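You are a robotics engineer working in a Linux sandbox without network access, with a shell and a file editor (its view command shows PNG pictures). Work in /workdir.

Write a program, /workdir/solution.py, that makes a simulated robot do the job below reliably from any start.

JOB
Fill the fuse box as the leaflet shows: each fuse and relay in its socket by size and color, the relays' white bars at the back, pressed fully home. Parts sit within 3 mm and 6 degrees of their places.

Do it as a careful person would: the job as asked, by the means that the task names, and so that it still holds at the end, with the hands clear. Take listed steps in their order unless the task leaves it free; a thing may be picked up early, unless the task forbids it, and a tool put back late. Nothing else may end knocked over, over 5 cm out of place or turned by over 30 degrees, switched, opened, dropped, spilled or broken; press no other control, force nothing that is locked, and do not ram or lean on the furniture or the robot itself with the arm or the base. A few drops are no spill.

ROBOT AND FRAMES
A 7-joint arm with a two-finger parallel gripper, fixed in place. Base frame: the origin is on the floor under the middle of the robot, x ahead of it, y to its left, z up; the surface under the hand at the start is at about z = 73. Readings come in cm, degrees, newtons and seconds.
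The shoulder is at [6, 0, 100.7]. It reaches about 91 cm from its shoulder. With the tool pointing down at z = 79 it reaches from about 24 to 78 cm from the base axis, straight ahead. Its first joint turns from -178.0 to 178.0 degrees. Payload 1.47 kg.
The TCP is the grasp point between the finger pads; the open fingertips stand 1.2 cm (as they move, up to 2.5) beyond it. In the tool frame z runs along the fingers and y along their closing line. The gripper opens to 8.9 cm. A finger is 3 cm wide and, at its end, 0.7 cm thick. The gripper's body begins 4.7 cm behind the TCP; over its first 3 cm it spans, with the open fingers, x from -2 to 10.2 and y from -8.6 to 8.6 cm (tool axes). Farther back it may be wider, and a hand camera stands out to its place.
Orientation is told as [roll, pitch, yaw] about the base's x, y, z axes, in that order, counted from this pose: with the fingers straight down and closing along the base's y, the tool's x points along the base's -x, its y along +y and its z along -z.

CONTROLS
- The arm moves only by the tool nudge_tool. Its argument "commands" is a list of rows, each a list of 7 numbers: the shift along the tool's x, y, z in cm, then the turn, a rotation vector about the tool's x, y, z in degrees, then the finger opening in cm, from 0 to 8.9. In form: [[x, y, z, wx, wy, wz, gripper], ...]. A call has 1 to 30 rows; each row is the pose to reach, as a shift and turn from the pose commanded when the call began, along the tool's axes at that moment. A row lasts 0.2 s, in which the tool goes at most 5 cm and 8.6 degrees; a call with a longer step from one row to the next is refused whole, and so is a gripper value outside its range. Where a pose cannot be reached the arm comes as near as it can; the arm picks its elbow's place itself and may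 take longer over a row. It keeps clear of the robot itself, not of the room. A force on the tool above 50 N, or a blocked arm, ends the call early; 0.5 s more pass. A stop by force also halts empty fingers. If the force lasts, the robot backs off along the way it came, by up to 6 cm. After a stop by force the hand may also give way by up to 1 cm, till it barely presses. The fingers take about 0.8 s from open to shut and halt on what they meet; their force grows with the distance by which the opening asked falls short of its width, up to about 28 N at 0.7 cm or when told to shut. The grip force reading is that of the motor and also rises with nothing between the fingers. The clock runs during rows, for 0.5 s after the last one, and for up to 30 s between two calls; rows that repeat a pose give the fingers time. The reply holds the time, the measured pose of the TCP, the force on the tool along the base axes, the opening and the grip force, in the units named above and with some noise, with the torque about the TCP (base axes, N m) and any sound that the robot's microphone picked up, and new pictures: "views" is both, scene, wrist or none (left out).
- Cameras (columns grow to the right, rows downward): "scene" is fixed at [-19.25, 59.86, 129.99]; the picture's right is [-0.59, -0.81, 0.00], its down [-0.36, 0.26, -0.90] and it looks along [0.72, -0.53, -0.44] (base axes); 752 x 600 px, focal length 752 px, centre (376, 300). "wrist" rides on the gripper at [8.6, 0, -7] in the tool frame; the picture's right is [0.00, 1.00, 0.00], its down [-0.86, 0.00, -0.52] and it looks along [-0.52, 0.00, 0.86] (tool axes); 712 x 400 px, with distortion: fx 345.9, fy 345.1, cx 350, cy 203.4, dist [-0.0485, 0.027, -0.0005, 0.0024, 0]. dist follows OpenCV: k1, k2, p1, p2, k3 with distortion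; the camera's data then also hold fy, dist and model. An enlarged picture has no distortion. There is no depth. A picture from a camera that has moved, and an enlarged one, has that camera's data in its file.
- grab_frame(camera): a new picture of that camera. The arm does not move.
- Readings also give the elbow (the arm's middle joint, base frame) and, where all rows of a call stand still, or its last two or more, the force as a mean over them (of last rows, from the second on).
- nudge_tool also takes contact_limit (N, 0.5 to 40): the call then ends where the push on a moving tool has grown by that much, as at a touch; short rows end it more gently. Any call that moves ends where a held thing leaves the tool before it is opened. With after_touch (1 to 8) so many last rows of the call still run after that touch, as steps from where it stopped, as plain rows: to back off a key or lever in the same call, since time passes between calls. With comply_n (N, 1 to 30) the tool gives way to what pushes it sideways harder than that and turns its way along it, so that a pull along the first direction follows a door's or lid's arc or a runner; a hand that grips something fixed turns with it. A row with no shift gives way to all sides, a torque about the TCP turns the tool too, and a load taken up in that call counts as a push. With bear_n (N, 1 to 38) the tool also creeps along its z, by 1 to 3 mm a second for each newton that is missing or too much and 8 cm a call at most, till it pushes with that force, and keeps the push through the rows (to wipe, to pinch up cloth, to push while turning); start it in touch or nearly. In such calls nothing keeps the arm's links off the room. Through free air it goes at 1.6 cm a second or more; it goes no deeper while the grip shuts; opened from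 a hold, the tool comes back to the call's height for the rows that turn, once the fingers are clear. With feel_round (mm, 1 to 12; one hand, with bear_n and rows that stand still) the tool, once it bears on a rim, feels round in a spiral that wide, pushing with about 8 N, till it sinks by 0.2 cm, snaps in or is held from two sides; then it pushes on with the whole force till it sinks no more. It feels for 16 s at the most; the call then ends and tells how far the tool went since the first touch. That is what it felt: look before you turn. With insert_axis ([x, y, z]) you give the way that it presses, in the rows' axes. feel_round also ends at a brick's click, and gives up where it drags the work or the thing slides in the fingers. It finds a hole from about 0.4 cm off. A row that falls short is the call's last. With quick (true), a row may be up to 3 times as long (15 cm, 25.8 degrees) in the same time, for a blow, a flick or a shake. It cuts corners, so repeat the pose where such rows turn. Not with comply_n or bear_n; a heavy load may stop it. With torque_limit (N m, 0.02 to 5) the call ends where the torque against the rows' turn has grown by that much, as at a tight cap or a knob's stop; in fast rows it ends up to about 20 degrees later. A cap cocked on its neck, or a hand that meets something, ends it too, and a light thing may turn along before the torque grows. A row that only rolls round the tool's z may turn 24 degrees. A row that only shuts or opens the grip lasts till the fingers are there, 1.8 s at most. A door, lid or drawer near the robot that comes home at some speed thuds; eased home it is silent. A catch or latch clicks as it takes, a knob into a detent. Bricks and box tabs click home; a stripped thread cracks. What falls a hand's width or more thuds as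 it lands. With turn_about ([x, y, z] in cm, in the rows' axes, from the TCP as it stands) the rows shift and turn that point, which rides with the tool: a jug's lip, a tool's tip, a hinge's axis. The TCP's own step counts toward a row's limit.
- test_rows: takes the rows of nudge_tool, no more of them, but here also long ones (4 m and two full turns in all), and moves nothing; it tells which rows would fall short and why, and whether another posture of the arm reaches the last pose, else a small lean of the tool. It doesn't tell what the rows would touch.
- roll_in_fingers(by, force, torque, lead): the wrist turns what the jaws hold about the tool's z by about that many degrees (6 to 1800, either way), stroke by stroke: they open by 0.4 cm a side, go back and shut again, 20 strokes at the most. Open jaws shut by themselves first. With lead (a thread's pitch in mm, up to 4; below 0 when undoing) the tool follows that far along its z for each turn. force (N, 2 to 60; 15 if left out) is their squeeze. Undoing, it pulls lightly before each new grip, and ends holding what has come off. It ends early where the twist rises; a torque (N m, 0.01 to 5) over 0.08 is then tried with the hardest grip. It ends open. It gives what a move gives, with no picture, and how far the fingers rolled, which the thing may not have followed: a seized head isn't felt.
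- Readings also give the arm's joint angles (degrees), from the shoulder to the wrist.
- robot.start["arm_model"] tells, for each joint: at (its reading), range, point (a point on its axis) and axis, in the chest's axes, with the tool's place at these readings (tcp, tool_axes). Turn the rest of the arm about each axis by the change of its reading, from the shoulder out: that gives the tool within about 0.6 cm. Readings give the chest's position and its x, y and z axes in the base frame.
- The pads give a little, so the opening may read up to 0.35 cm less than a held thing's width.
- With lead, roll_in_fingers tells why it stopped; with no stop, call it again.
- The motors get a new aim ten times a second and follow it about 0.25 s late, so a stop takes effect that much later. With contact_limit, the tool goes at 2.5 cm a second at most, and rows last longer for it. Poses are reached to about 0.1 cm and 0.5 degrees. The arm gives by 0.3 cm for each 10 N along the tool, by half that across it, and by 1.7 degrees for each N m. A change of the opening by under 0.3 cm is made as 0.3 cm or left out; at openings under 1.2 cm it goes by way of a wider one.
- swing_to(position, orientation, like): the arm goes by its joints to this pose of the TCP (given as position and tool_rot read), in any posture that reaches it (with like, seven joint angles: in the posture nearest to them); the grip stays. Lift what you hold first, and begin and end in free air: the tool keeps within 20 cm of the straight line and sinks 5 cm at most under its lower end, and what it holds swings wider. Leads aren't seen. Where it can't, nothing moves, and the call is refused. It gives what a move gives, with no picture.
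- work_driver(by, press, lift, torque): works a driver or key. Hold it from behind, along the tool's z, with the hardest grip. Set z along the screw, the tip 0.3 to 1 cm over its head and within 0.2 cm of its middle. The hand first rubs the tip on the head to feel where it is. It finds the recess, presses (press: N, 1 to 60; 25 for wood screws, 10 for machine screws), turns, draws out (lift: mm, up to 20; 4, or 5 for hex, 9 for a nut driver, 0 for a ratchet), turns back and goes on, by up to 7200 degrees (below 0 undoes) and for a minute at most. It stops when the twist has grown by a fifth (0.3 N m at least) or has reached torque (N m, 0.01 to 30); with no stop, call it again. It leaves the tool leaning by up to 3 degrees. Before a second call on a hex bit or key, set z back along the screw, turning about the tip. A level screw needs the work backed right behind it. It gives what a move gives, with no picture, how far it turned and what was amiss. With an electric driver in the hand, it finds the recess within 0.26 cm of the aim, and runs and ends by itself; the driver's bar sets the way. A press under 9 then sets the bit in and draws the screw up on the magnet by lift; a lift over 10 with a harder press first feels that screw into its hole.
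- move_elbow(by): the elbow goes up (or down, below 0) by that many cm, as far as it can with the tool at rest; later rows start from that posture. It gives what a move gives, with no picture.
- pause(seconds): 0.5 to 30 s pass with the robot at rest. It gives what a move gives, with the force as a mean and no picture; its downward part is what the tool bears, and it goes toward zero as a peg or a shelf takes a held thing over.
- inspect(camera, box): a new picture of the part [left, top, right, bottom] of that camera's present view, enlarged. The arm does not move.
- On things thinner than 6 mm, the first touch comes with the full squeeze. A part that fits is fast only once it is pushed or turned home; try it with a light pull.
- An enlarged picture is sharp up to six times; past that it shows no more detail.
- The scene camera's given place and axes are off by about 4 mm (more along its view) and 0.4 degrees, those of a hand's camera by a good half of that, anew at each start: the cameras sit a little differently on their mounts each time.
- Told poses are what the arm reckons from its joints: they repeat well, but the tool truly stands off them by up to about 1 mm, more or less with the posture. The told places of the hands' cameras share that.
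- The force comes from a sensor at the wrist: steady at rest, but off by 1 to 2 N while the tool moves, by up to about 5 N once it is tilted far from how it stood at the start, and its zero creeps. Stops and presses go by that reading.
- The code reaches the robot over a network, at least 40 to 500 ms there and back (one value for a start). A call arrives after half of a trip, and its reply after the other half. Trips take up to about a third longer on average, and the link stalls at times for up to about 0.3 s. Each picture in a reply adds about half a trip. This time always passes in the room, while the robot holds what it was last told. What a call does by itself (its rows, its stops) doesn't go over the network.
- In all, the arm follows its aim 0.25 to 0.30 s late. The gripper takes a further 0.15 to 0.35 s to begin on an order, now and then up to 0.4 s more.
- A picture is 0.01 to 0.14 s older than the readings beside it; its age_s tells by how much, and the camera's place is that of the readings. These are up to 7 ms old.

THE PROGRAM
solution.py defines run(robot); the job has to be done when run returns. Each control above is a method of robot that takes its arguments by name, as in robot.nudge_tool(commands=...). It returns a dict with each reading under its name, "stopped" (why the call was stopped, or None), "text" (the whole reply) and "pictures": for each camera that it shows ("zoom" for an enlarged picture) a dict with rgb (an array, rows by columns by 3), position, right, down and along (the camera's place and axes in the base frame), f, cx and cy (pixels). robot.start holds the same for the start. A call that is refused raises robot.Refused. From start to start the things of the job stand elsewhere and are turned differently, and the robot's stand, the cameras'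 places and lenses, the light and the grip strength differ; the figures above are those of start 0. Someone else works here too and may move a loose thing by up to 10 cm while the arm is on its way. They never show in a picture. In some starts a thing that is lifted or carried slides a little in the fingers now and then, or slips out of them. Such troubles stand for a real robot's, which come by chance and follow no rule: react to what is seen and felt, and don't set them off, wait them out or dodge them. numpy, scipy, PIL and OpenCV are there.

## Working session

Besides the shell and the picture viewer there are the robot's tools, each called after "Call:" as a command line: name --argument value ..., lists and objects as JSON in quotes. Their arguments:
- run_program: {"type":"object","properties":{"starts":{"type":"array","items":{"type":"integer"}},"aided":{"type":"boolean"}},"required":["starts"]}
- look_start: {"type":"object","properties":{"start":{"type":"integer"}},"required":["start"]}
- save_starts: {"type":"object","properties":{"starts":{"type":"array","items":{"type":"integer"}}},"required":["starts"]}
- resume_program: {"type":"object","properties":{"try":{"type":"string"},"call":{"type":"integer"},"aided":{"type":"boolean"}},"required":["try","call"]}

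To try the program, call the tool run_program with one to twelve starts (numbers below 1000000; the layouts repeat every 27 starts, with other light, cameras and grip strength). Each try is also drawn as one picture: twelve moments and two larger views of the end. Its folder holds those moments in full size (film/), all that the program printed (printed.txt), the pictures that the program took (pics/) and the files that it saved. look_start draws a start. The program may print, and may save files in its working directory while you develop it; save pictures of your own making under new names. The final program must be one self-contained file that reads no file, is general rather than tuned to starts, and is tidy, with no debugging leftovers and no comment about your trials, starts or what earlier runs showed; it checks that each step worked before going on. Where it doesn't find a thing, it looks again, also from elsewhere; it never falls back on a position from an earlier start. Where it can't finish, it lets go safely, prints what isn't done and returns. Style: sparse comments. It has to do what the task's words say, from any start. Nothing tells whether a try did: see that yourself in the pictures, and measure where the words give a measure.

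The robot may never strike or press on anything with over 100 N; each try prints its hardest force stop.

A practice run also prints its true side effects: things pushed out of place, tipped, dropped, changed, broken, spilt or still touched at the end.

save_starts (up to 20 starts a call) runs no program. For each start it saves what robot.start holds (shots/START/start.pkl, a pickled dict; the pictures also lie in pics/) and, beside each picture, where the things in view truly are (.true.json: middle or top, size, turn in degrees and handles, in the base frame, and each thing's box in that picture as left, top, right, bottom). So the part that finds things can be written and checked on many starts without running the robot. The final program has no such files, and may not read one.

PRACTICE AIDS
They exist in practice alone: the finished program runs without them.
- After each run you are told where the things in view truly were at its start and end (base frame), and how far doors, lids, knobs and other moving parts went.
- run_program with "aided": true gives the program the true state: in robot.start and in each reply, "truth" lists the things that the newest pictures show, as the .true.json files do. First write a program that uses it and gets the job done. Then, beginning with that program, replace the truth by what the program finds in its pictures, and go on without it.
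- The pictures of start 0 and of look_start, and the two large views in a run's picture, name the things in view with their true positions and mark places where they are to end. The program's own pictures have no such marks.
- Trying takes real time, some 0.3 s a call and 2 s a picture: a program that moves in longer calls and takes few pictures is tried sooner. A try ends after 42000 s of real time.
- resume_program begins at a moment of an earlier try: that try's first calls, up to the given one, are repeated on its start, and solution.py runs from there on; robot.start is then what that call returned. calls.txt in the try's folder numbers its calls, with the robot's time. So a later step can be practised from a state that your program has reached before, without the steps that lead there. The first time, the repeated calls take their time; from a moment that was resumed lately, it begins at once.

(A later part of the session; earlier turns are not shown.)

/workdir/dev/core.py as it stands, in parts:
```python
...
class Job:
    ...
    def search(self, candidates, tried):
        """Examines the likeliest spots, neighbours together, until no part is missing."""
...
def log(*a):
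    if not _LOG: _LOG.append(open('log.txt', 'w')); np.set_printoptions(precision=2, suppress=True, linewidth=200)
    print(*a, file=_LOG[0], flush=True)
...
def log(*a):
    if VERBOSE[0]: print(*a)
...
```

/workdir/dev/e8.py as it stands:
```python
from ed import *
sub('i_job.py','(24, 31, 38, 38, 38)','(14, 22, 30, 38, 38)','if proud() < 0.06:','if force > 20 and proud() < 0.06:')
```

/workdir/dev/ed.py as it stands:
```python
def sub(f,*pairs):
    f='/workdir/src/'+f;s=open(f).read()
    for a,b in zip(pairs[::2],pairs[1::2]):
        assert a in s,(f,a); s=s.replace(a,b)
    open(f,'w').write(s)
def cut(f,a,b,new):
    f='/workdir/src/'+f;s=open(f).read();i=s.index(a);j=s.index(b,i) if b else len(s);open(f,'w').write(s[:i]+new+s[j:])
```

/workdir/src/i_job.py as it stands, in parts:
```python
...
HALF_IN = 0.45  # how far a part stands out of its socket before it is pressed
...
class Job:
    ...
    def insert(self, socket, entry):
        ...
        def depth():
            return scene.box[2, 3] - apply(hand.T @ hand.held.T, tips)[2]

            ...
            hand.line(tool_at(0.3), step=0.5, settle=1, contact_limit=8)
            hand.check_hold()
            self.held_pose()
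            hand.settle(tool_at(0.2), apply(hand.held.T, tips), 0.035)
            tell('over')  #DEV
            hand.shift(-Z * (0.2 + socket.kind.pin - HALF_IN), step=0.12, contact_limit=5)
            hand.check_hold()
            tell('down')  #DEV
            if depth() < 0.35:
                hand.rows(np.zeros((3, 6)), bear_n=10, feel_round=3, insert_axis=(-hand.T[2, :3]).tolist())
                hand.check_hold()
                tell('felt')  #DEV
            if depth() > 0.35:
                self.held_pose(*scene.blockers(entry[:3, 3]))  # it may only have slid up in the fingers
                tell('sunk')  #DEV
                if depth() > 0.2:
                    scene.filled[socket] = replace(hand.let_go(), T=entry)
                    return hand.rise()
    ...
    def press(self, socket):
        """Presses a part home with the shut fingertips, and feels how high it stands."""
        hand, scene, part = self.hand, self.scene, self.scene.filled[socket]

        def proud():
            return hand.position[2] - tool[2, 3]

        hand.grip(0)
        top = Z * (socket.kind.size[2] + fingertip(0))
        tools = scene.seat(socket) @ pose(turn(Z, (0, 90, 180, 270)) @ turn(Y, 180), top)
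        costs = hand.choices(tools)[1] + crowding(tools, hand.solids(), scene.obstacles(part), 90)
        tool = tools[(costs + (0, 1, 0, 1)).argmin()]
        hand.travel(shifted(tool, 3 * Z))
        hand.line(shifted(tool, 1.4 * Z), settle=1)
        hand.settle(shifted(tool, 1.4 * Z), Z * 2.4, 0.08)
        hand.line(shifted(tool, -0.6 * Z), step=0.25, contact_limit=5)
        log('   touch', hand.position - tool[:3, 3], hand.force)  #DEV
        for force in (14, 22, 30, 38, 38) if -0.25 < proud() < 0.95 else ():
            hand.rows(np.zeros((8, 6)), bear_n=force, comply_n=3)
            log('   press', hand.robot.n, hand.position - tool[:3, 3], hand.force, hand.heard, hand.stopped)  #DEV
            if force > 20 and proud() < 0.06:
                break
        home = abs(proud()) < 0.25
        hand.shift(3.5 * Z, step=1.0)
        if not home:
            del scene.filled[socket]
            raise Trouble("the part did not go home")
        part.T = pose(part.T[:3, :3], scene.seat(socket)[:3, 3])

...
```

```bash
cd /workdir; cat src/b_things.py; cat src/h_hand.py
```

```text
# ---------------------------------------------------------------- the things

@dataclass(frozen=True)
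class Kind:
    """A part's shape. Its origin lies under the middle of its body, with z up and the bar at +x."""
    name: str
    size: tuple
    pin: float
    blades: tuple  # x, y, width along x, width along y
    window: tuple = None

    @property
    def keyed(self):
        return self.window is None

    @property
    def middle(self):
        return Z * self.size[2] / 2

    def gripped_at(self, axis):
        """The point midway between fingers that close along this axis."""
        return self.middle - Z * self.pin / 2 * (axis == 2)

    @cached_property
    def body(self):
        return pose(position=self.middle), np.array(self.size) / 2

    @cached_property
    def prongs(self):
        return [block((x - a / 2, y - b / 2, -self.pin), (x + a / 2, y + b / 2, 0))
                for x, y, a, b in self.blades]

    @cached_property
    def solids(self):
        return [self.body, block(corners(self.prongs).min(0), corners(self.prongs).max(0))]

    @cached_property
    def cores(self):
        """Solids that hide what lies behind the part, but not its own edges."""
        return grown([self.body], -0.07) + grown(self.prongs, -0.02)

    @cached_property
    def prints(self):
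        """A relay's white bar, or a fuse's two windows."""
        x, y, z = self.body[1]
        if self.keyed:
            return [block((x - 0.49, 0.13 - y, 2 * z), (x - 0.12, y - 0.13, 2 * z + 0.01))]
        width, low, high = self.window
        return [block((-width / 2, side * y, low), (width / 2, side * (y + 0.01), high)) for side in (-1, 1)]

    @cached_property
    def outline(self):
        return np.concatenate([edges(self.body, 0.1)] + [edges(s) for s in self.prongs + self.prints])


LARGE = Kind("large relay", (2.8, 2.8, 2.6), 1.1,
             ((0, 0.84, 0.63, 0.08), (0, -0.84, 0.63, 0.08),
              (0.84, 0, 0.08, 0.63), (-0.8, 0, 0.63, 0.08)))
SMALL = Kind("small relay", (2.3, 1.55, 2.6), 1.1,
             ((0.7, 0.45, 0.48, 0.08), (0.7, -0.45, 0.48, 0.08),
              (0, 0, 0.08, 0.63), (-0.75, 0, 0.08, 0.63)))
CARTRIDGE = Kind("cartridge fuse", (1.7, 1.3, 2.1), 1.0,
                 ((0, 0.36, 0.8, 0.08), (0, -0.36, 0.8, 0.08)), (0.76, 0.6, 1.4))
MAXI = Kind("maxi fuse", (2.9, 0.9, 2.2), 1.2,
            ((0.815, 0, 0.8, 0.08), (-0.815, 0, 0.8, 0.08)), (1.3, 0.6, 1.4))

# The leaflet's steps: the kind, its row's place on the box, the pitch, the colours from the left.
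STEPS = ((LARGE, 6.2, 5.2, ("black", "grey", "grey", "black")),
         (SMALL, 2.0, 5.2, ("blue", "black", "blue", "black")),
         (CARTRIDGE, -1.8, 3.4, ("pink", "green", "red", "pink", "yellow", "green")),
         (MAXI, -6.0, 3.4, ("orange", "yellow", "blue", "green", "orange", "yellow")))


@dataclass(eq=False)
class Socket:
    kind: Kind
    colour: str
    number: int
    place: np.ndarray

    def __str__(self):
        return f"{self.kind.name} {self.number} ({self.colour})"

    def takes(self, part):
        return (part.kind, part.colour) == (self.kind, self.colour)


SOCKETS = [Socket(kind, colour, i + 1, np.array([x, pitch * ((len(colours) - 1) / 2 - i), 0]))
           for kind, x, pitch, colours in STEPS for i, colour in enumerate(colours)]

HUES = {"red": 0, "orange": 28, "yellow": 53, "green": 138, "blue": 218, "pink": 321}
TAN = np.array([0.16, 0.05, -0.21])

# The box is told from the middle of its top, a tray likewise, the leaflet from its lower edge.
TABLE_GUESS, BOX_HEIGHT, TRAY_HEIGHT = 73.0, 4.23, 1.8
HOUSING = block((-9.3, -11, -BOX_HEIGHT), (9.3, 11, -0.03))
PLATE = block((-9.65, -13.8, -BOX_HEIGHT), (9.65, 13.8, -3.73))
FITTINGS = [block((9, -8.2, -3.3), (13.9, -5.8, -0.75)),
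            *(block((-1.4, 11 * y, -3.8), (1.4, 12.9 * y, -3.0)) for y in (-1, 1)),
            *(block((-0.55, 11.5 * y, -3.8), (0.55, 12.6 * y, -2.5)) for y in (-1, 1)),
            *(block((8 * x, 12.2 * y, -3.8), (9.2 * x, 13.4 * y, -3.1)) for x in (-1, 1) for y in (-1, 1))]
TRAY = block((-7.9, -10.8, -TRAY_HEIGHT), (7.9, 10.8, 0))
PAGE = pose(turn(Y, -60), (0, 0, 0.3))
LEAFLET = [block((-0.3, -21.2, -0.5), (30, 21.2, 0.1), PAGE), block((0, -21.2, 0), (22, 21.2, 0.3))]
# The leaflet's pictures: x, y, height, width, turn, darkness.
PANELS = ((19.7, 15.3, 4.9, 7.6, -10, 1), (18.2, 5.2, 4.6, 7.8, -10, 0.5), (18.3, -4.8, 4.6, 7.8, -10, 0.5),
          (18.3, -14.9, 4.6, 7.8, -10, 0.5), (5.2, 14.9, 4.6, 7.8, -10, 0.5), (6.2, 2.5, 7.2, 11.8, -10, 1),
          (5.2, -12.5, 8.4, 12.1, 0, 1), (28.1, 13.3, 2, 13.5, 0, 0.45), (12.6, -11.6, 1.4, 13, 0, 0.45))


# ---------------------------------------------------------------- moving about

class Hand(Arm):
    """The arm among the things of a scene, with what it holds."""

    def __init__(self, robot):
        super().__init__(robot)
        self.scene = None
        self.held = None  # a Part, told in the tool's frame

    def solids(self):
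        return hand_solids(self.gap, self.gap) + (self.held.solids if self.held else [])

    def obstacles(self):
        """What to keep clear of, with an allowance for things that lie about unseen."""
        return [slab(self.scene.table + 1.2)] + self.scene.solids() if self.scene else [slab(TABLE_GUESS + 12)]

    def room(self, q, most=2.5):
        """The least gap between the arm and the things, in each posture."""
        links = distance(self.chain.links(q), self.obstacles()).min(1) - 4.5
        return np.minimum(links, clearance(self.chain.forward(q)[0], self.solids(), self.obstacles(), most))

    def can_swing(self, a, b, slack=0.0):
        q = np.linspace(a, b, 6 + int(np.abs(b - a).max() * 20))
        path, gaps = self.chain.forward(q)[0][:, :3, 3], self.room(q)
        stray = norm(path[:, None] - np.linspace(path[0], path[-1], 20)).min(1).max()
        return (stray < 17 and path[:, 2].min() > path[[0, -1], 2].min() - 4
                and gaps.min() + slack > min(2.0, gaps[0] - 0.2, max(gaps[-1] - 0.2, 0.6)))

    def choices(self, goals):
        """The best posture for each goal, and its cost from here."""
        q, costs = self.chain.postures(goals)
        costs = costs + 0.3 * np.abs(q - self.q).max(-1)
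        return q[np.arange(len(q)), costs.argmin(1)], costs.min(1)

    def route(self, goal, q):
        """The postures by way of which the arm gets to the goal clear of everything."""
        ends, postures = np.array([self.T, goal]), np.array([self.q, q])
        if self.can_swing(*postures):
            return []
        for rise, back in ((4, 0), (9, 0), (9, 0.12), (16, 0), (16, 0.2), (24, 0.1), (24, 0.3)):
            away = shifted(ends, Z * rise - back * ends[:, :3, 3] * (1, 1, 0))
            a, b = self.chain.solve(away, postures)[0]
            for vias in ([a], [b], *(list(np.linspace(a, b, count)) for count in (2, 3, 5, 9))):
                legs = zip([self.q] + vias, vias + [q])
                if self.room(np.array(vias)).min() > 2.2 and all(self.can_swing(*leg) for leg in legs):
                    return vias
        raise Trouble("no clear way leads there")

    def advance(self, q, goal=None, halvings=5):
        """Swings to a posture. A swing that is refused is halved, and a short one is taken as a line.
        One that bows out is halved too, since the robot might pick another way than the checked one."""
        goal = self.chain.forward(q[None])[0][0] if goal is None else goal
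        clear, short = self.can_swing(self.q, q, 0.3), np.abs(q - self.q).max() < 0.3
        if not (clear and self.chain.bow(self.q, q) < 3 and self.swing(goal, q)):
            if halvings and not short:
                self.advance((self.q + q) / 2, None, halvings - 1)
                self.advance(q, goal, halvings - 1)
            elif clear and short:
                log('   by line')  #DEV
                self.line(goal, contact_limit=8)
            else:
                raise Trouble("the way is not clear")
        if np.abs(self.q - q).max() > .35: log('   posture differs', np.degrees(q).round(), np.degrees(self.q).round())  #DEV
        if self.room(self.q[None])[0] < 1.5 or norm(self.force) > 5.5: log('   CLOSE', self.robot.n, self.position, self.room(self.q[None]), self.force)  #DEV
        self.check_hold()
        if self.stopped:
            raise Trouble(f"the arm was stopped: {self.stopped}")

    def travel(self, goal, q=None):
        if q is None:
            (q,), (cost,) = self.choices(goal[None])
            if not np.isfinite(cost):
                raise Trouble("a place is out of reach")
        for via in self.route(goal, q):
            self.advance(via)
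        self.advance(q, goal)
        self.rest()

    def above(self, T, opening):
        """The pose over T at which the hand and its load are well clear of everything."""
        solids = hand_solids(opening, opening) + (self.held.solids if self.held else [])
        poses = shifted(T, np.arange(3.5, 12)[:, None] * way_up(T))
        gaps = clearance(poses, solids, self.obstacles(), 2.0)
        return poses[np.where(np.isfinite(self.chain.strain(poses)), gaps, -9).argmax()]

    def rise(self):
        if clearance(self.T[None], self.solids(), self.obstacles(), 2.0)[0] < 1.9:
            self.line(self.above(self.T, self.gap), step=1.5)

    def check_hold(self):
        if self.held and self.gap < 0.5:
            self.held = None
            raise Trouble("the part slipped out of the fingers")

    def let_go(self):
        self.grip(self.gap + RELEASE)
        part, self.held = replace(self.held, T=self.T @ self.held.T), None
        return part

    def viewpoints(self, point, directions, reach, rolls=range(0, 360, 45)):
        """For each direction from the point, the best pose and posture to see it from, and a cost."""
        cameras = []
        for direction, roll in itertools.product(directions, rolls):
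            right = unit(np.cross(X, direction))
            R = np.c_[right, np.cross(right, direction), -direction] @ turn(Z, -roll) @ turn(X, -8)
            cameras.append(pose(R, point + reach * direction))
        tools = np.array(cameras) @ inv(self.mount)
        q, costs = self.choices(tools)
        costs[self.room(q) < 2.4] = np.inf
        best = costs.reshape(len(directions), -1).argmin(1) + len(rolls) * np.arange(len(directions))
        return tools[best], q[best], costs[best]

    def look_at(self, point, direction, reach, rolls=range(0, 360, 45)):
        """Brings the camera as nearly as it can to that side of the point."""
        directions = np.r_[[unit(direction)], SIDES]
        tools, q, costs = self.viewpoints(point, directions, reach, rolls)
        best = (costs + 8 * norm(directions - directions[0])).argmin()
        if not np.isfinite(costs[best]):
            raise Trouble("a place can't be looked at")
        self.travel(tools[best], q[best])

    def go_round(self, point, count=3, reach=22):
        """Brings the camera to several sides of the point, and yields at each."""
        tools, q, costs = self.viewpoints(point, SIDES, reach)
        eyes, blockers = point + reach * SIDES, self.scene.furniture
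        costs += 2 * np.mean([hidden(eyes, np.tile(point + offset, (len(eyes), 1)), blockers)
                              for offset in (X, -X, Y, -Y)], 0) / 0.25
        sets = np.array(list(itertools.combinations(range(len(SIDES)), count)))
        spread = norm(SIDES[sets] - np.roll(SIDES[sets], 1, 1)).min(1)
        chosen = [i for i in sets[(np.minimum(costs, 50)[sets].mean(1) - 5 * spread).argmin()] if costs[i] < 50]
        while chosen:
            i = min(chosen, key=lambda i: np.abs(q[i] - self.q).max())
            chosen.remove(i)
            self.travel(tools[i], q[i])
            yield

    def settle(self, goal, point, within):
        """Corrects the tool until a point of its frame is where the goal would put it."""
        for _ in range(5):
            miss = apply(goal, point) - apply(self.T, point)
            log('     settle', miss, angle_between(goal, self.T).round(2))  #DEV
            if norm(miss * (1, 1, 0.5)) < within and angle_between(goal, self.T) < 0.8:
                return
            if angle_between(goal, self.T) < 0.8:
                self.shift(0.8 * miss, settle=1)
            else:
                self.line(goal, settle=1)
            self.check_hold()


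SIDES = np.array([Z] + [turn(Z, yaw) @ turn(Y, tilt) @ Z for tilt in (18, 35) for yaw in range(0, 360, 30)])
```

```bash
cd /workdir; ls runs | tail -20; python - <<'E'
import glob,re,collections
import numpy as np
D=collections.defaultdict(list)
for f in sorted(glob.glob('runs/03[145]*/printed.txt')):
    kind=None
    for l in open(f):
        m=re.search(r'SOCKET (\w+ \w+)',l)
        if m: kind=m.group(1)
        m=re.search(r'   (down|felt|sunk) \d+ \[([^\]]*)\]',l)
        if m: D[kind,m.group(1)].append(float(m.group(2).replace(',',' ').split()[2]))
        m=re.search(r'   (touch) \[([^\]]*)\]',l)
        if m: D[kind,m.group(1)].append(float(m.group(2).replace(',',' ').split()[2]))
for k,v in sorted(D.items()): print(k,len(v),np.percentile(v,[0,5,10,25,50,75,90,95,100]).round(2))
E
```

```text
031_start184
031_start186
032_start180
033_start180
034_start170
034_start194
034_start195
034_start200
034_start203
034_start207
034_start209
034_start213
035_start117
035_start189
035_start191
035_start193
035_start195
035_start199
035_start201
035_start204
```

```bash
cd /workdir; ls runs/035_start201; cat dev/lg.sh; cat dev/recorder.py | head -60
```

```text
calls.pkl
calls.txt
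film
film.png
keep.pkl
log.txt
pics
printed.txt
solution.py
state.pkl
#!/bin/bash
sed -E 's/stopped in row [0-9]+: the force on the tool changed.*as f[^ ]*( [^ ]+)*/TOUCH/; s/stopped in row [0-9]+: it sank and bears again.*measured one/SANK/; s/stopped in row [0-9]+: the force on the tool passed its limit at ([0-9]+) N.*/LIMIT \1/; s/ +/ /g; s/ it found no way there; nothing moved//' /workdir/runs/$1/log.txt | cut -c1-${2:-150}


# ---- dev: recorder
import pickle as _pk, time as _time
_LOG = []
def log(*a):
    if not _LOG: _LOG.append(open('log.txt', 'w')); np.set_printoptions(precision=2, suppress=True, linewidth=200)
    print(*a, file=_LOG[0], flush=True)
class Rec:
    def __init__(s, robot):
        s.robot, s.start, s.Refused, s.n, s.tag = robot, robot.start, robot.Refused, 0, ''
        s.f = open('calls.pkl', 'wb'); s.put('start', {}, robot.start)
    def put(s, name, k, r):
        r = dict(r); r['pictures'] = {c: {a: b for a, b in p.items() if a != 'rgb'} for c, p in r.get('pictures', {}).items()}
        s.last = r
        _pk.dump((s.n, name, k, r, s.tag), s.f); s.f.flush()
    def __getattr__(s, name):
        def call(**k):
            s.n += 1
            try:
                r = getattr(s.robot, name)(**k)
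            except s.Refused as e:
                s.put(name, k, {'refused': str(e)}); log('   REFUSED', s.n, name, str(e)[:100]); raise
            for p in r.get('pictures', {}).values(): p['n'] = s.n
            s.put(name, k, r); return r
        return call
_T0 = _time.time(); _KEEP = []
def clock(): import resource; return round(_time.time() - _T0), round(_time.process_time()), resource.getrusage(0).ru_maxrss // 1024
def keep(what, views, part, extra=None):
    if not _KEEP: _KEEP.append(open('keep.pkl', 'wb'))
    _pk.dump((what, [(v.told.get('n'), v.T, v.fingers) for v in views], part.kind.name, part.T, part.share, part.length, part.colour, extra), _KEEP[0]); _KEEP[0].flush()
def trace(e):
    import traceback
    return '' if isinstance(e, Trouble) else traceback.format_exc()
class suppress(suppress):
    def __exit__(s, t, e, tb):
        if e is not None: log('  SUPPRESSED', repr(e), trace(e))
        return super().__exit__(t, e, tb)
_STATE = []
def state(job):
    if not _STATE: _STATE.append(open('state.pkl', 'wb'))
    s = job.scene
    _pk.dump((job.hand.robot.n, s.box, s.leaflet, s.trays, np.packbits(s.top), s.white, job.hand.lens, job.surveys, [(p.kind.name, p.T, p.colour) for p in s.parts], [(SOCKETS.index(k), p.T) for k, p in s.filled.items()]), _STATE[0]); _STATE[0].flush()
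def restore(job, st):
    KS = {k.name: k for k, *_ in STEPS}
    s = job.scene = job.hand.scene = Scene(st[1], st[2]); s.trays, s.white, job.hand.lens, job.surveys = st[3], st[5], st[6], st[7]
    s.top = np.unpackbits(st[4])[:s.raster[..., 0].size].reshape(s.raster.shape[:2])
    s.parts = [Part(KS[k], T, 1, 1, c) for k, T, c in st[8]]
    s.filled = {SOCKETS[i]: Part(SOCKETS[i].kind, T, 1, 1, SOCKETS[i].colour) for i, T in st[9]}
_work = Job.work
def _work2(self):
    _work(self)
    s = self.scene; log('END', self.hand.robot.n, clock())
    self.survey(); state(self)
    log('END leaflet', s.leaflet[:2, 3], round(yaw_of(s.leaflet), 1), 'first', _FIRST[0][:2, 3], round(yaw_of(_FIRST[0]), 1), 'trays', [T[:2, 3] for T in s.trays], 'first', [T[:2, 3] for T in _FIRST[1]])
Job.work = _work2
_FIRST = []
_state = state
def state(job):
    if not _FIRST: _FIRST.extend([job.scene.leaflet, job.scene.trays])
```

```bash
cd /workdir; python - <<'E'
import glob,re,collections
import numpy as np
D=collections.defaultdict(list)
for f in sorted(glob.glob('runs/03[145]*/log.txt')):
    kind=None
    for l in open(f):
        m=re.search(r'SOCKET (\w+ \w+)',l)
        if m: kind=m.group(1)
        m=re.search(r'   (down|felt|sunk) \d+ \[([^\]]*)\]',l)
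        if m: D[kind,m.group(1)].append(float(m.group(2).replace(',',' ').split()[2]))
        m=re.search(r'   (touch) \[([^\]]*)\]',l)
        if m: D[kind,m.group(1)].append(float(m.group(2).replace(',',' ').split()[2]))
for k,v in sorted(D.items()): print(k,len(v),np.percentile(v,[0,5,10,25,50,75,90,95,100]).round(2))
E
cd dev; ./lg.sh 035_start201 | grep -B14 -A1 'did not go home' | head -60
```

```text
('cartridge fuse', 'down') 146 [-0.4  -0.31 -0.29 -0.25 -0.22 -0.17 -0.14 -0.09 -0.01]
('cartridge fuse', 'felt') 142 [-0.93 -0.81 -0.75 -0.63 -0.55 -0.52 -0.47 -0.45 -0.19]
('cartridge fuse', 'sunk') 48 [-0.86 -0.74 -0.7  -0.62 -0.56 -0.51 -0.46 -0.45 -0.41]
('cartridge fuse', 'touch') 145 [-0.06  0.11  0.24  0.38  0.46  0.53  0.56  0.59  0.71]
('large relay', 'down') 97 [-0.41 -0.37 -0.35 -0.32 -0.27 -0.22 -0.12 -0.05  0.11]
('large relay', 'felt') 87 [-0.8  -0.67 -0.66 -0.62 -0.58 -0.54 -0.51 -0.48 -0.32]
('large relay', 'sunk') 32 [-0.76 -0.68 -0.67 -0.62 -0.56 -0.52 -0.51 -0.49 -0.46]
('large relay', 'touch') 96 [0.37 0.44 0.46 0.49 0.55 0.6  0.72 0.79 0.84]
('maxi fuse', 'down') 146 [-0.57 -0.55 -0.52 -0.37 -0.24 -0.19 -0.11 -0.05  0.14]
('maxi fuse', 'felt') 104 [-1.12 -0.94 -0.87 -0.81 -0.74 -0.7  -0.66 -0.64 -0.5 ]
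('maxi fuse', 'sunk') 50 [-1.   -0.88 -0.83 -0.76 -0.68 -0.52 -0.37 -0.34 -0.33]
('maxi fuse', 'touch') 146 [-0.61  0.28  0.34  0.42  0.49  0.6   0.72  0.81  0.97]
('small relay', 'down') 95 [-0.37 -0.31 -0.3  -0.27 -0.24 -0.2  -0.17 -0.1   0.  ]
('small relay', 'felt') 94 [-0.77 -0.72 -0.71 -0.65 -0.61 -0.57 -0.55 -0.53 -0.47]
('small relay', 'sunk') 32 [-0.72 -0.7  -0.69 -0.64 -0.6  -0.57 -0.53 -0.5  -0.47]
('small relay', 'touch') 95 [0.29 0.4  0.43 0.48 0.53 0.57 0.59 0.62 0.81]
 load 0.2
 box error [ 0.01 -0.01 0.01] 2 0.002
 held [ 0.01 0.03 -0.05] [-1.22 0.76 -0.02] 0.91 15.6 
 held [-0.01 -0.05 -0.02] [ 1.08 -0.12 0.04] 0.91 15.7 
 settle [ 0.01 -0.08 -0.08] 1.36
 settle [-0.05 -0.02 -0.03] 0.5
 settle [0.03 0.04 0.08] 0.56
 settle [ 0.02 0.02 -0.05] 0.51
 over 1297 [-0.02 -0.02 0.25] [-0.36 -0.13 -0.34] [ 0.3 0.6 -0.3] None 
 down 1298 [ 0.01 0.01 -0.39] [-0.36 -0.2 -0.28] [ 0.5 1. -0.1] TOUCH 
 held [ 0.01 -0.04 0.01] [ 0.33 0.03 -0.02] 0.95 13.8 
 sunk 1299 [-0. 0.04 -0.38] [-0.03 -0.17 -0.3 ] [ 0.5 1. -0.1] TOUCH 
 settle [ 0.06 -0.01 0.04] 0.18
 touch [0. 0.01 0.97] [0.4 0.7 0. ]
TROUBLE 1309 the part did not go home 
 posture differs [ 20. -1. -0. 129. -98. 23. 100.] [ -1. -1. 21. 129. -97. 23. 100.]
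```

```bash
cd /workdir; cp -r src dev/src_v6; cd dev; python - <<'E'
from ed import sub
sub('i_job.py','''            if depth() < 0.35:
''','''            if depth() < 0.45:
''','''if -0.25 < proud() < 0.95 else ():''','''if -0.25 < proud() < HALF_IN + socket.kind.pin / 2 else ():''')
E
cd ..; dev/final.sh; python dev/lint.py; diff -r src dev/src_v6; sed -n 1,420p solution.py
```

```text
1814 solution.py
unused ['_', '__str__', 'run']
undefined []
long []
diff -r src/i_job.py dev/src_v6/i_job.py
336c336
<             if depth() < 0.45:
---
>             if depth() < 0.35:
368c368
<         for force in (14, 22, 30, 38, 38) if -0.25 < proud() < HALF_IN + socket.kind.pin / 2 else ():
---
>         for force in (14, 22, 30, 38, 38) if -0.25 < proud() < 0.95 else ():
"""Fills the fuse box with its relays and fuses. Lengths are in cm, poses are 4x4 matrices."""
import itertools
from contextlib import suppress
from dataclasses import dataclass, replace
from functools import cached_property, lru_cache

import cv2
import numpy as np
from numpy.lib.stride_tricks import sliding_window_view
from scipy import ndimage
from scipy.optimize import least_squares
from scipy.spatial.transform import Rotation

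# ---------------------------------------------------------------- geometry

X, Y, Z = np.eye(3)
CORNERS = np.array(list(itertools.product((-1.0, 1.0), repeat=3)))


def norm(v):
    return np.linalg.norm(v, axis=-1)


def unit(v):
    return v / np.maximum(norm(v), 1e-9)[..., None]


def turn(axis, degrees):
    return Rotation.from_rotvec(np.multiply.outer(np.radians(degrees), axis)).as_matrix()


def pose(rotation=np.eye(3), position=(0, 0, 0)):
    shape = np.broadcast_shapes(np.shape(rotation)[:-2], np.shape(position)[:-1])
    T = np.zeros(shape + (4, 4))
    T[..., :3, :3], T[..., :3, 3], T[..., 3, 3] = rotation, position, 1
    return T


def flat_pose(x, y, z, yaw):
    return pose(turn(Z, yaw), (x, y, z))


def bearing(v):
    return np.degrees(np.arctan2(v[1], v[0]))


def yaw_of(T):
    return bearing(T[:, 0])


def inv(T):
    return np.linalg.inv(T)


def apply(T, points):
    points = np.asarray(points, float)
    if T.ndim == 2:
        return points @ T[:3, :3].T + T[:3, 3]
    return points @ np.swapaxes(T[..., :3, :3], -1, -2) + T[..., None, :3, 3]


def shifted(T, by):
    return pose(T[..., :3, :3], T[..., :3, 3] + by)


def angle_between(A, B):
    cosine = ((A[..., :3, :3] * B[..., :3, :3]).sum((-1, -2)) - 1) / 2
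    return np.degrees(np.arccos(np.clip(cosine, -1, 1)))


def grid(*axes):
    return np.stack(np.meshgrid(*axes, indexing="ij"), -1).reshape(-1, len(axes))


def block(low, high, T=np.eye(4)):
    """A solid cuboid, as the pose of its middle and its half sizes."""
    low, high = np.asarray(low, float), np.asarray(high, float)
    return T @ pose(position=(low + high) / 2), np.abs(high - low) / 2


def slab(top):
    return block((-50, -200, 0), (200, 200, top))


def placed(T, solids):
    return [(T @ S, half) for S, half in solids]


def grown(solids, by):
    return [(T, half + by) for T, half in solids]


def corners(solids):
    return np.concatenate([apply(T, CORNERS * half) for T, half in solids])


def near(point, solids, reach):
    return [solid for solid in solids if distance(point, [solid]) < reach]


def distance(points, solids):
    """Signed distance from each point to the nearest solid."""
    points = np.asarray(points, np.float32)
    flat = np.ascontiguousarray(points.reshape(-1, 3).T)
    best = np.full(flat.shape[1], 99, np.float32)
    for T, half in solids:
        T = T.astype(np.float32)
        d = np.abs(T[:3, :3].T @ (flat - T[:3, 3:])) - half.astype(np.float32)[:, None]
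        best = np.minimum(best, np.sqrt((np.maximum(d, 0) ** 2).sum(0)) + np.minimum(d.max(0), 0))
    return best.reshape(points.shape[:-1])


def separation(T, a, b):
    """The gap between a cuboid at the origin and one at each of the poses T, by their half sizes."""
    R, t = T[:, :3, :3], T[:, :3, 3]
    S, j, k = np.abs(R), [1, 2, 0], [2, 0, 1]
    faces = np.maximum(np.abs(t) - a - S @ b, np.abs((t[:, None] @ R)[:, 0]) - a @ S - b)
    edges = (np.abs(t[:, k, None] * R[:, j] - t[:, j, None] * R[:, k]) - a[j, None] * S[:, k]
             - a[k, None] * S[:, j] - b[j] * S[:, :, k] - b[k] * S[:, :, j])
    return np.maximum(faces.max(1), ((edges - 1e-3) / np.sqrt(1.000001 - R ** 2)).max((1, 2)))


def clearance(poses, solids, obstacles, most=1.0):
    """The least gap between the obstacles and the solids, carried to each of the poses."""
    gaps = np.full(len(poses), float(most))
    for S, half in solids:
        live = np.flatnonzero(gaps > -0.3)
        T = poses[live] @ S
        for obstacle in obstacles:
            close = distance(T[:, :3, 3], [obstacle]) - norm(half) < gaps[live]
            if close.any():
                gap = separation(inv(obstacle[0]) @ T[close], obstacle[1], half)
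                gaps[live[close]] = np.minimum(gaps[live[close]], gap)
    return gaps


def edges(solid, chamfer=0.0, spacing=0.25):
    """Points along a solid's edges, each with its stretch of the edge and the two faces' normals."""
    (T, half), rows = solid, []
    for along, a, b in itertools.permutations(np.eye(3)):
        length = 2 * (half @ along - 0.15)
        count = int(np.ceil(length / spacing))
        for n, m, i in itertools.product((a, -a), (b, -b), range(count)):
            point = along * length * ((i + 0.5) / count - 0.5) + n * half + m * (half - chamfer)
            rows.append((point, along * length / count, n, unit(n + m)))
    return carried(T, np.array(rows))


def carried(T, outline):
    outline = (outline.reshape(-1, 3) @ T[:3, :3].T).reshape(outline.shape)
    outline[:, 0] += T[:3, 3]
    return outline


def hidden(eye, points, solids):
    """Whether a solid lies between the eye and each point."""
    result = np.zeros(len(points), bool)
    for T, half in solids:
        start = ((eye - T[:3, 3]) @ T[:3, :3]).reshape(-1, 3).T
        ray = T[:3, :3].T @ (points - eye).T + 1e-9
        a, b = (-half[:, None] - start) / ray, (half[:, None] - start) / ray
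        enter, leave = np.minimum(a, b).max(0), np.maximum(a, b).min(0)
        result |= (enter < leave) & (enter < 1) & (leave > 0)
    return result


# ---------------------------------------------------------------- the things

@dataclass(frozen=True)
class Kind:
    """A part's shape. Its origin lies under the middle of its body, with z up and the bar at +x."""
    name: str
    size: tuple
    pin: float
    blades: tuple  # x, y, width along x, width along y
    window: tuple = None

    @property
    def keyed(self):
        return self.window is None

    @property
    def middle(self):
        return Z * self.size[2] / 2

    def gripped_at(self, axis):
        """The point midway between fingers that close along this axis."""
        return self.middle - Z * self.pin / 2 * (axis == 2)

    @cached_property
    def body(self):
        return pose(position=self.middle), np.array(self.size) / 2

    @cached_property
    def prongs(self):
        return [block((x - a / 2, y - b / 2, -self.pin), (x + a / 2, y + b / 2, 0))
                for x, y, a, b in self.blades]

    @cached_property
    def solids(self):
        return [self.body, block(corners(self.prongs).min(0), corners(self.prongs).max(0))]

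    @cached_property
    def cores(self):
        """Solids that hide what lies behind the part, but not its own edges."""
        return grown([self.body], -0.07) + grown(self.prongs, -0.02)

    @cached_property
    def prints(self):
        """A relay's white bar, or a fuse's two windows."""
        x, y, z = self.body[1]
        if self.keyed:
            return [block((x - 0.49, 0.13 - y, 2 * z), (x - 0.12, y - 0.13, 2 * z + 0.01))]
        width, low, high = self.window
        return [block((-width / 2, side * y, low), (width / 2, side * (y + 0.01), high)) for side in (-1, 1)]

    @cached_property
    def outline(self):
        return np.concatenate([edges(self.body, 0.1)] + [edges(s) for s in self.prongs + self.prints])


LARGE = Kind("large relay", (2.8, 2.8, 2.6), 1.1,
             ((0, 0.84, 0.63, 0.08), (0, -0.84, 0.63, 0.08),
              (0.84, 0, 0.08, 0.63), (-0.8, 0, 0.63, 0.08)))
SMALL = Kind("small relay", (2.3, 1.55, 2.6), 1.1,
             ((0.7, 0.45, 0.48, 0.08), (0.7, -0.45, 0.48, 0.08),
              (0, 0, 0.08, 0.63), (-0.75, 0, 0.08, 0.63)))
CARTRIDGE = Kind("cartridge fuse", (1.7, 1.3, 2.1), 1.0,
                 ((0, 0.36, 0.8, 0.08), (0, -0.36, 0.8, 0.08)), (0.76, 0.6, 1.4))
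MAXI = Kind("maxi fuse", (2.9, 0.9, 2.2), 1.2,
            ((0.815, 0, 0.8, 0.08), (-0.815, 0, 0.8, 0.08)), (1.3, 0.6, 1.4))

# The leaflet's steps: the kind, its row's place on the box, the pitch, the colours from the left.
STEPS = ((LARGE, 6.2, 5.2, ("black", "grey", "grey", "black")),
         (SMALL, 2.0, 5.2, ("blue", "black", "blue", "black")),
         (CARTRIDGE, -1.8, 3.4, ("pink", "green", "red", "pink", "yellow", "green")),
         (MAXI, -6.0, 3.4, ("orange", "yellow", "blue", "green", "orange", "yellow")))


@dataclass(eq=False)
class Socket:
    kind: Kind
    colour: str
    number: int
    place: np.ndarray

    def __str__(self):
        return f"{self.kind.name} {self.number} ({self.colour})"

    def takes(self, part):
        return (part.kind, part.colour) == (self.kind, self.colour)


SOCKETS = [Socket(kind, colour, i + 1, np.array([x, pitch * ((len(colours) - 1) / 2 - i), 0]))
           for kind, x, pitch, colours in STEPS for i, colour in enumerate(colours)]

HUES = {"red": 0, "orange": 28, "yellow": 53, "green": 138, "blue": 218, "pink": 321}
TAN = np.array([0.16, 0.05, -0.21])

# The box is told from the middle of its top, a tray likewise, the leaflet from its lower edge.
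TABLE_GUESS, BOX_HEIGHT, TRAY_HEIGHT = 73.0, 4.23, 1.8
HOUSING = block((-9.3, -11, -BOX_HEIGHT), (9.3, 11, -0.03))
PLATE = block((-9.65, -13.8, -BOX_HEIGHT), (9.65, 13.8, -3.73))
FITTINGS = [block((9, -8.2, -3.3), (13.9, -5.8, -0.75)),
            *(block((-1.4, 11 * y, -3.8), (1.4, 12.9 * y, -3.0)) for y in (-1, 1)),
            *(block((-0.55, 11.5 * y, -3.8), (0.55, 12.6 * y, -2.5)) for y in (-1, 1)),
            *(block((8 * x, 12.2 * y, -3.8), (9.2 * x, 13.4 * y, -3.1)) for x in (-1, 1) for y in (-1, 1))]
TRAY = block((-7.9, -10.8, -TRAY_HEIGHT), (7.9, 10.8, 0))
PAGE = pose(turn(Y, -60), (0, 0, 0.3))
LEAFLET = [block((-0.3, -21.2, -0.5), (30, 21.2, 0.1), PAGE), block((0, -21.2, 0), (22, 21.2, 0.3))]
# The leaflet's pictures: x, y, height, width, turn, darkness.
PANELS = ((19.7, 15.3, 4.9, 7.6, -10, 1), (18.2, 5.2, 4.6, 7.8, -10, 0.5), (18.3, -4.8, 4.6, 7.8, -10, 0.5),
          (18.3, -14.9, 4.6, 7.8, -10, 0.5), (5.2, 14.9, 4.6, 7.8, -10, 0.5), (6.2, 2.5, 7.2, 11.8, -10, 1),
          (5.2, -12.5, 8.4, 12.1, 0, 1), (28.1, 13.3, 2, 13.5, 0, 0.45), (12.6, -11.6, 1.4, 13, 0, 0.45))


# ---------------------------------------------------------------- the arm

class Trouble(Exception):
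    """A step did not work."""


class Chain:
    """The arm's kinematics, for many postures at a time."""

    def __init__(self, start):
        model, chest = start["arm_model"], np.array(start["chest position"])
        self.zero, self.range = np.radians(model["at"]), np.radians(model["range"])
        self.points, self.axes = np.array(model["point"]) + chest, unit(np.array(model["axis"]))
        rotation = Rotation.from_matrix(np.transpose(model["tool_axes"])).as_matrix()
        self.tool = pose(rotation, model["tcp"] + chest)

    def forward(self, q):
        """The tool's poses, and each joint's point and axis."""
        T, points, axes = np.tile(np.eye(4), (len(q), 1, 1)), [], []
        for point, axis, angle in zip(self.points, self.axes, (q - self.zero).T):
            points.append(T[:, :3, :3] @ point + T[:, :3, 3])
            axes.append(T[:, :3, :3] @ axis)
            R = turn(axis, np.degrees(angle))
            T = T @ pose(R, point - R @ point)
        return T @ self.tool, np.stack(points, 1), np.stack(axes, 1)

    def solve(self, goals, q, rounds=30):
        """Postures near q that reach the goals, with the elbow up and the joints off their ends."""
        low = self.range[:, 0] + np.radians([15, 10, 15, 20, 18, 30, 20])
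        high = self.range[:, 1] - np.radians([15, 10, 15, 15, 18, 30, 20])
        swivel = np.diag([0, 0, 1e-4, 0, 0, 0, 0])
        q = np.array(np.broadcast_to(q, (len(goals), 7)))
        for _ in range(rounds):
            T, points, axes = self.forward(q)
            twist = Rotation.from_matrix(goals[:, :3, :3] @ T[:, :3, :3].swapaxes(1, 2)).as_rotvec()
            error = np.c_[(goals[:, :3, 3] - T[:, :3, 3]) / 25, twist]
            J = np.concatenate([np.cross(axes, T[:, None, :3, 3] - points) / 25, axes], 2)
            over = np.clip(q, low, high) - q
            damping = 2e-4 + 0.05 * norm(error)[:, None] + 0.3 * (over != 0)
            A = J @ J.swapaxes(1, 2) + swivel + damping[:, None] * np.eye(7)
            b = J @ error[..., None] + (0.3 * over - q @ swivel)[..., None]
            step = np.linalg.solve(A, b)[..., 0]
            q += step / np.maximum(1, np.abs(step).max(1, keepdims=True) / 0.5)
        return q, norm(error) < 0.008

    def postures(self, goals):
        """Several postures for each goal, with a cost that is infinite where one falls short."""
        wrists = np.array([(0, 1, -2.1), (0, 1, 0), (0, 1, 2.1), (2, -0.8, -1.6), (2, -0.8, 1.6),
                           (-2, -0.8, -1.6), (-2, -0.8, 1.6)])
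        many = np.repeat(goals, len(wrists), 0)
        away = many[:, :3, 3] - 22 * many[:, :3, 2] - self.points[0]
        q = np.zeros((len(many), 7))
        q[:, 0], q[:, 1], q[:, 3] = np.arctan2(away[:, 1], away[:, 0]), 0.4, 1.7
        q[:, 4:] = np.tile(wrists, (len(goals), 1))
        q, reached = self.solve(many, q)
        a = np.degrees(q)
        easy = np.clip(a, (-80, -35, 0, 45, -80, -45, -125), (80, 85, 0, 148, 80, 120, 125))
        cost = np.abs(a - easy) @ (1 / np.array([15, 15, 40, 15, 50, 20, 40]))
        reached &= (a[:, 3] < 158) & (a[:, 5] > -68)
        return q.reshape(len(goals), -1, 7), np.where(reached, cost, np.inf).reshape(len(goals), -1)

    def strain(self, goals):
        """The cost of the best posture for each goal; goals that are nearly alike are solved once."""
        rough = np.round(goals / (0.01, 0.01, 0.01, 0.5)).reshape(-1, 16)
        _, firsts, same = np.unique(rough, axis=0, return_index=True, return_inverse=True)
        return self.postures(goals.reshape(-1, 4, 4)[firsts])[1].min(1)[same].reshape(goals.shape[:-2])

    def bow(self, a, b):
        """How far a swing between two postures takes the hand off the straight way; height counts double."""
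        T = self.forward(np.linspace(a, b, 3))[0]
        straight = pose(Rotation.from_matrix(T[::2, :3, :3]).mean().as_matrix(), T[::2, :3, 3].mean(0))
        points = [(0, 0, 3), (9, 0, -7), (0, 5, -7), (0, -5, -7)]
        return norm((apply(T[1], points) - apply(straight, points)) * (1, 1, 2)).max()

    def links(self, q):
        """Points along the forearm and the wrist."""
        T, points, axes = self.forward(q)
        elbow, wrist = points[:, 3], points[:, 5]
        flange = T[:, :3, 3] - 24.7 * T[:, :3, 2]
        share = np.linspace(0, 1, 9)[:, None, None]
        return np.concatenate([elbow + share * (wrist - elbow), wrist - share * 20 * axes[:, 4],
                               wrist + share[::4] * (flange - wrist)]).swapaxes(0, 1)


def fingertip(gap):
    """How far the fingertips stand beyond the TCP."""
    return np.sqrt(5.5 ** 2 - (gap / 2 - 0.9) ** 2) - 3.0


def finger_solids(gap):
    tip, y = fingertip(gap), gap / 2
    shapes = (((-1.5, y, tip - 4.1), (1.5, y + 0.7, tip)),
              ((-0.8, y + 0.7, tip - 4.1), (0.8, y + 1.35, tip - 0.8)),
              ((-1.55, y + 0.2, tip - 7.2), (1.55, y + 1.7, tip - 3.9)),
              ((-0.9, y + 1.7, tip - 7.2), (0.9, y + 3.0, tip - 4.8)),
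              ((-0.9, y + 3.0, tip - 9.0), (0.9, y + 4.3, tip - 6.0)))
    return [block(np.multiply(low, (1, side, 1)), np.multiply(high, (1, side, 1)))
            for low, high in shapes for side in (-1, 1)]


def skin(solids, spacing):
    """Points all over the solids' faces."""
    points = []
    for T, half in solids:
        inside = grid(*[np.linspace(-1, 1, int(np.ceil(2 * h / spacing)) + 1) for h in half])
        points.append(apply(T, inside[np.abs(inside).max(1) == 1] * half))
    return np.concatenate(points)


CAMERA = pose(turn(Y, -31), (8.6, 0, -7))
PALM = grown([block((-2.2, -5.2, -8), (2.2, 5.2, -4.7)), block((-5.8, -1.6, -12), (-3.6, 1.6, -8)),
              block((-1.2, -1.3, -2.5), (1.2, 1.3, 0.1), CAMERA), block((-7.5, -0.5, -2), (0, 0.5, -1), CAMERA),
              block((-3.2, -5.2, -15), (3.2, 5.2, -8)), block((-3.6, -3.6, -28), (3.6, 3.6, -15))], 0.4)


class Arm:
    """The robot's controls in terms of poses."""

    def __init__(self, robot):
        self.robot, self.chain = robot, Chain(robot.start)
        self.read(robot.start)
        self.opening = min(self.gap, 8.9)
        self.lens = np.zeros(6)
        self.frame = robot.grab_frame(camera="wrist")["pictures"]["wrist"]
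        self.mount = inv(self.T) @ View(self.frame).T

    def read(self, reply):
        rotation = Rotation.from_euler("xyz", reply["tool_rot"], degrees=True).as_matrix()
        self.T = pose(rotation @ np.diag([-1, 1, -1]), reply["position"])
        self.q, self.gap = np.radians(reply["joint angles"]), reply["finger_gap"]
        self.force, self.stopped = np.array(reply["wrist_force"]), reply["stopped"]

    @property
    def position(self):
        return self.T[:3, 3]

    def rows(self, rows, **options):
        commands = [[float(v) for v in (*row, self.opening)] for row in rows]
        self.read(self.robot.nudge_tool(commands=commands, **options))

    def line(self, goal, step=3.0, settle=0, **options):
        change = inv(self.T) @ goal
        row = np.r_[change[:3, 3], Rotation.from_matrix(change[:3, :3]).as_rotvec(degrees=True)]
        count = int(np.clip(np.ceil(max(norm(row[:3]) / step, norm(row[3:]) / 7)), 1, 30 - settle))
python3.13: No module named pyflakes
```

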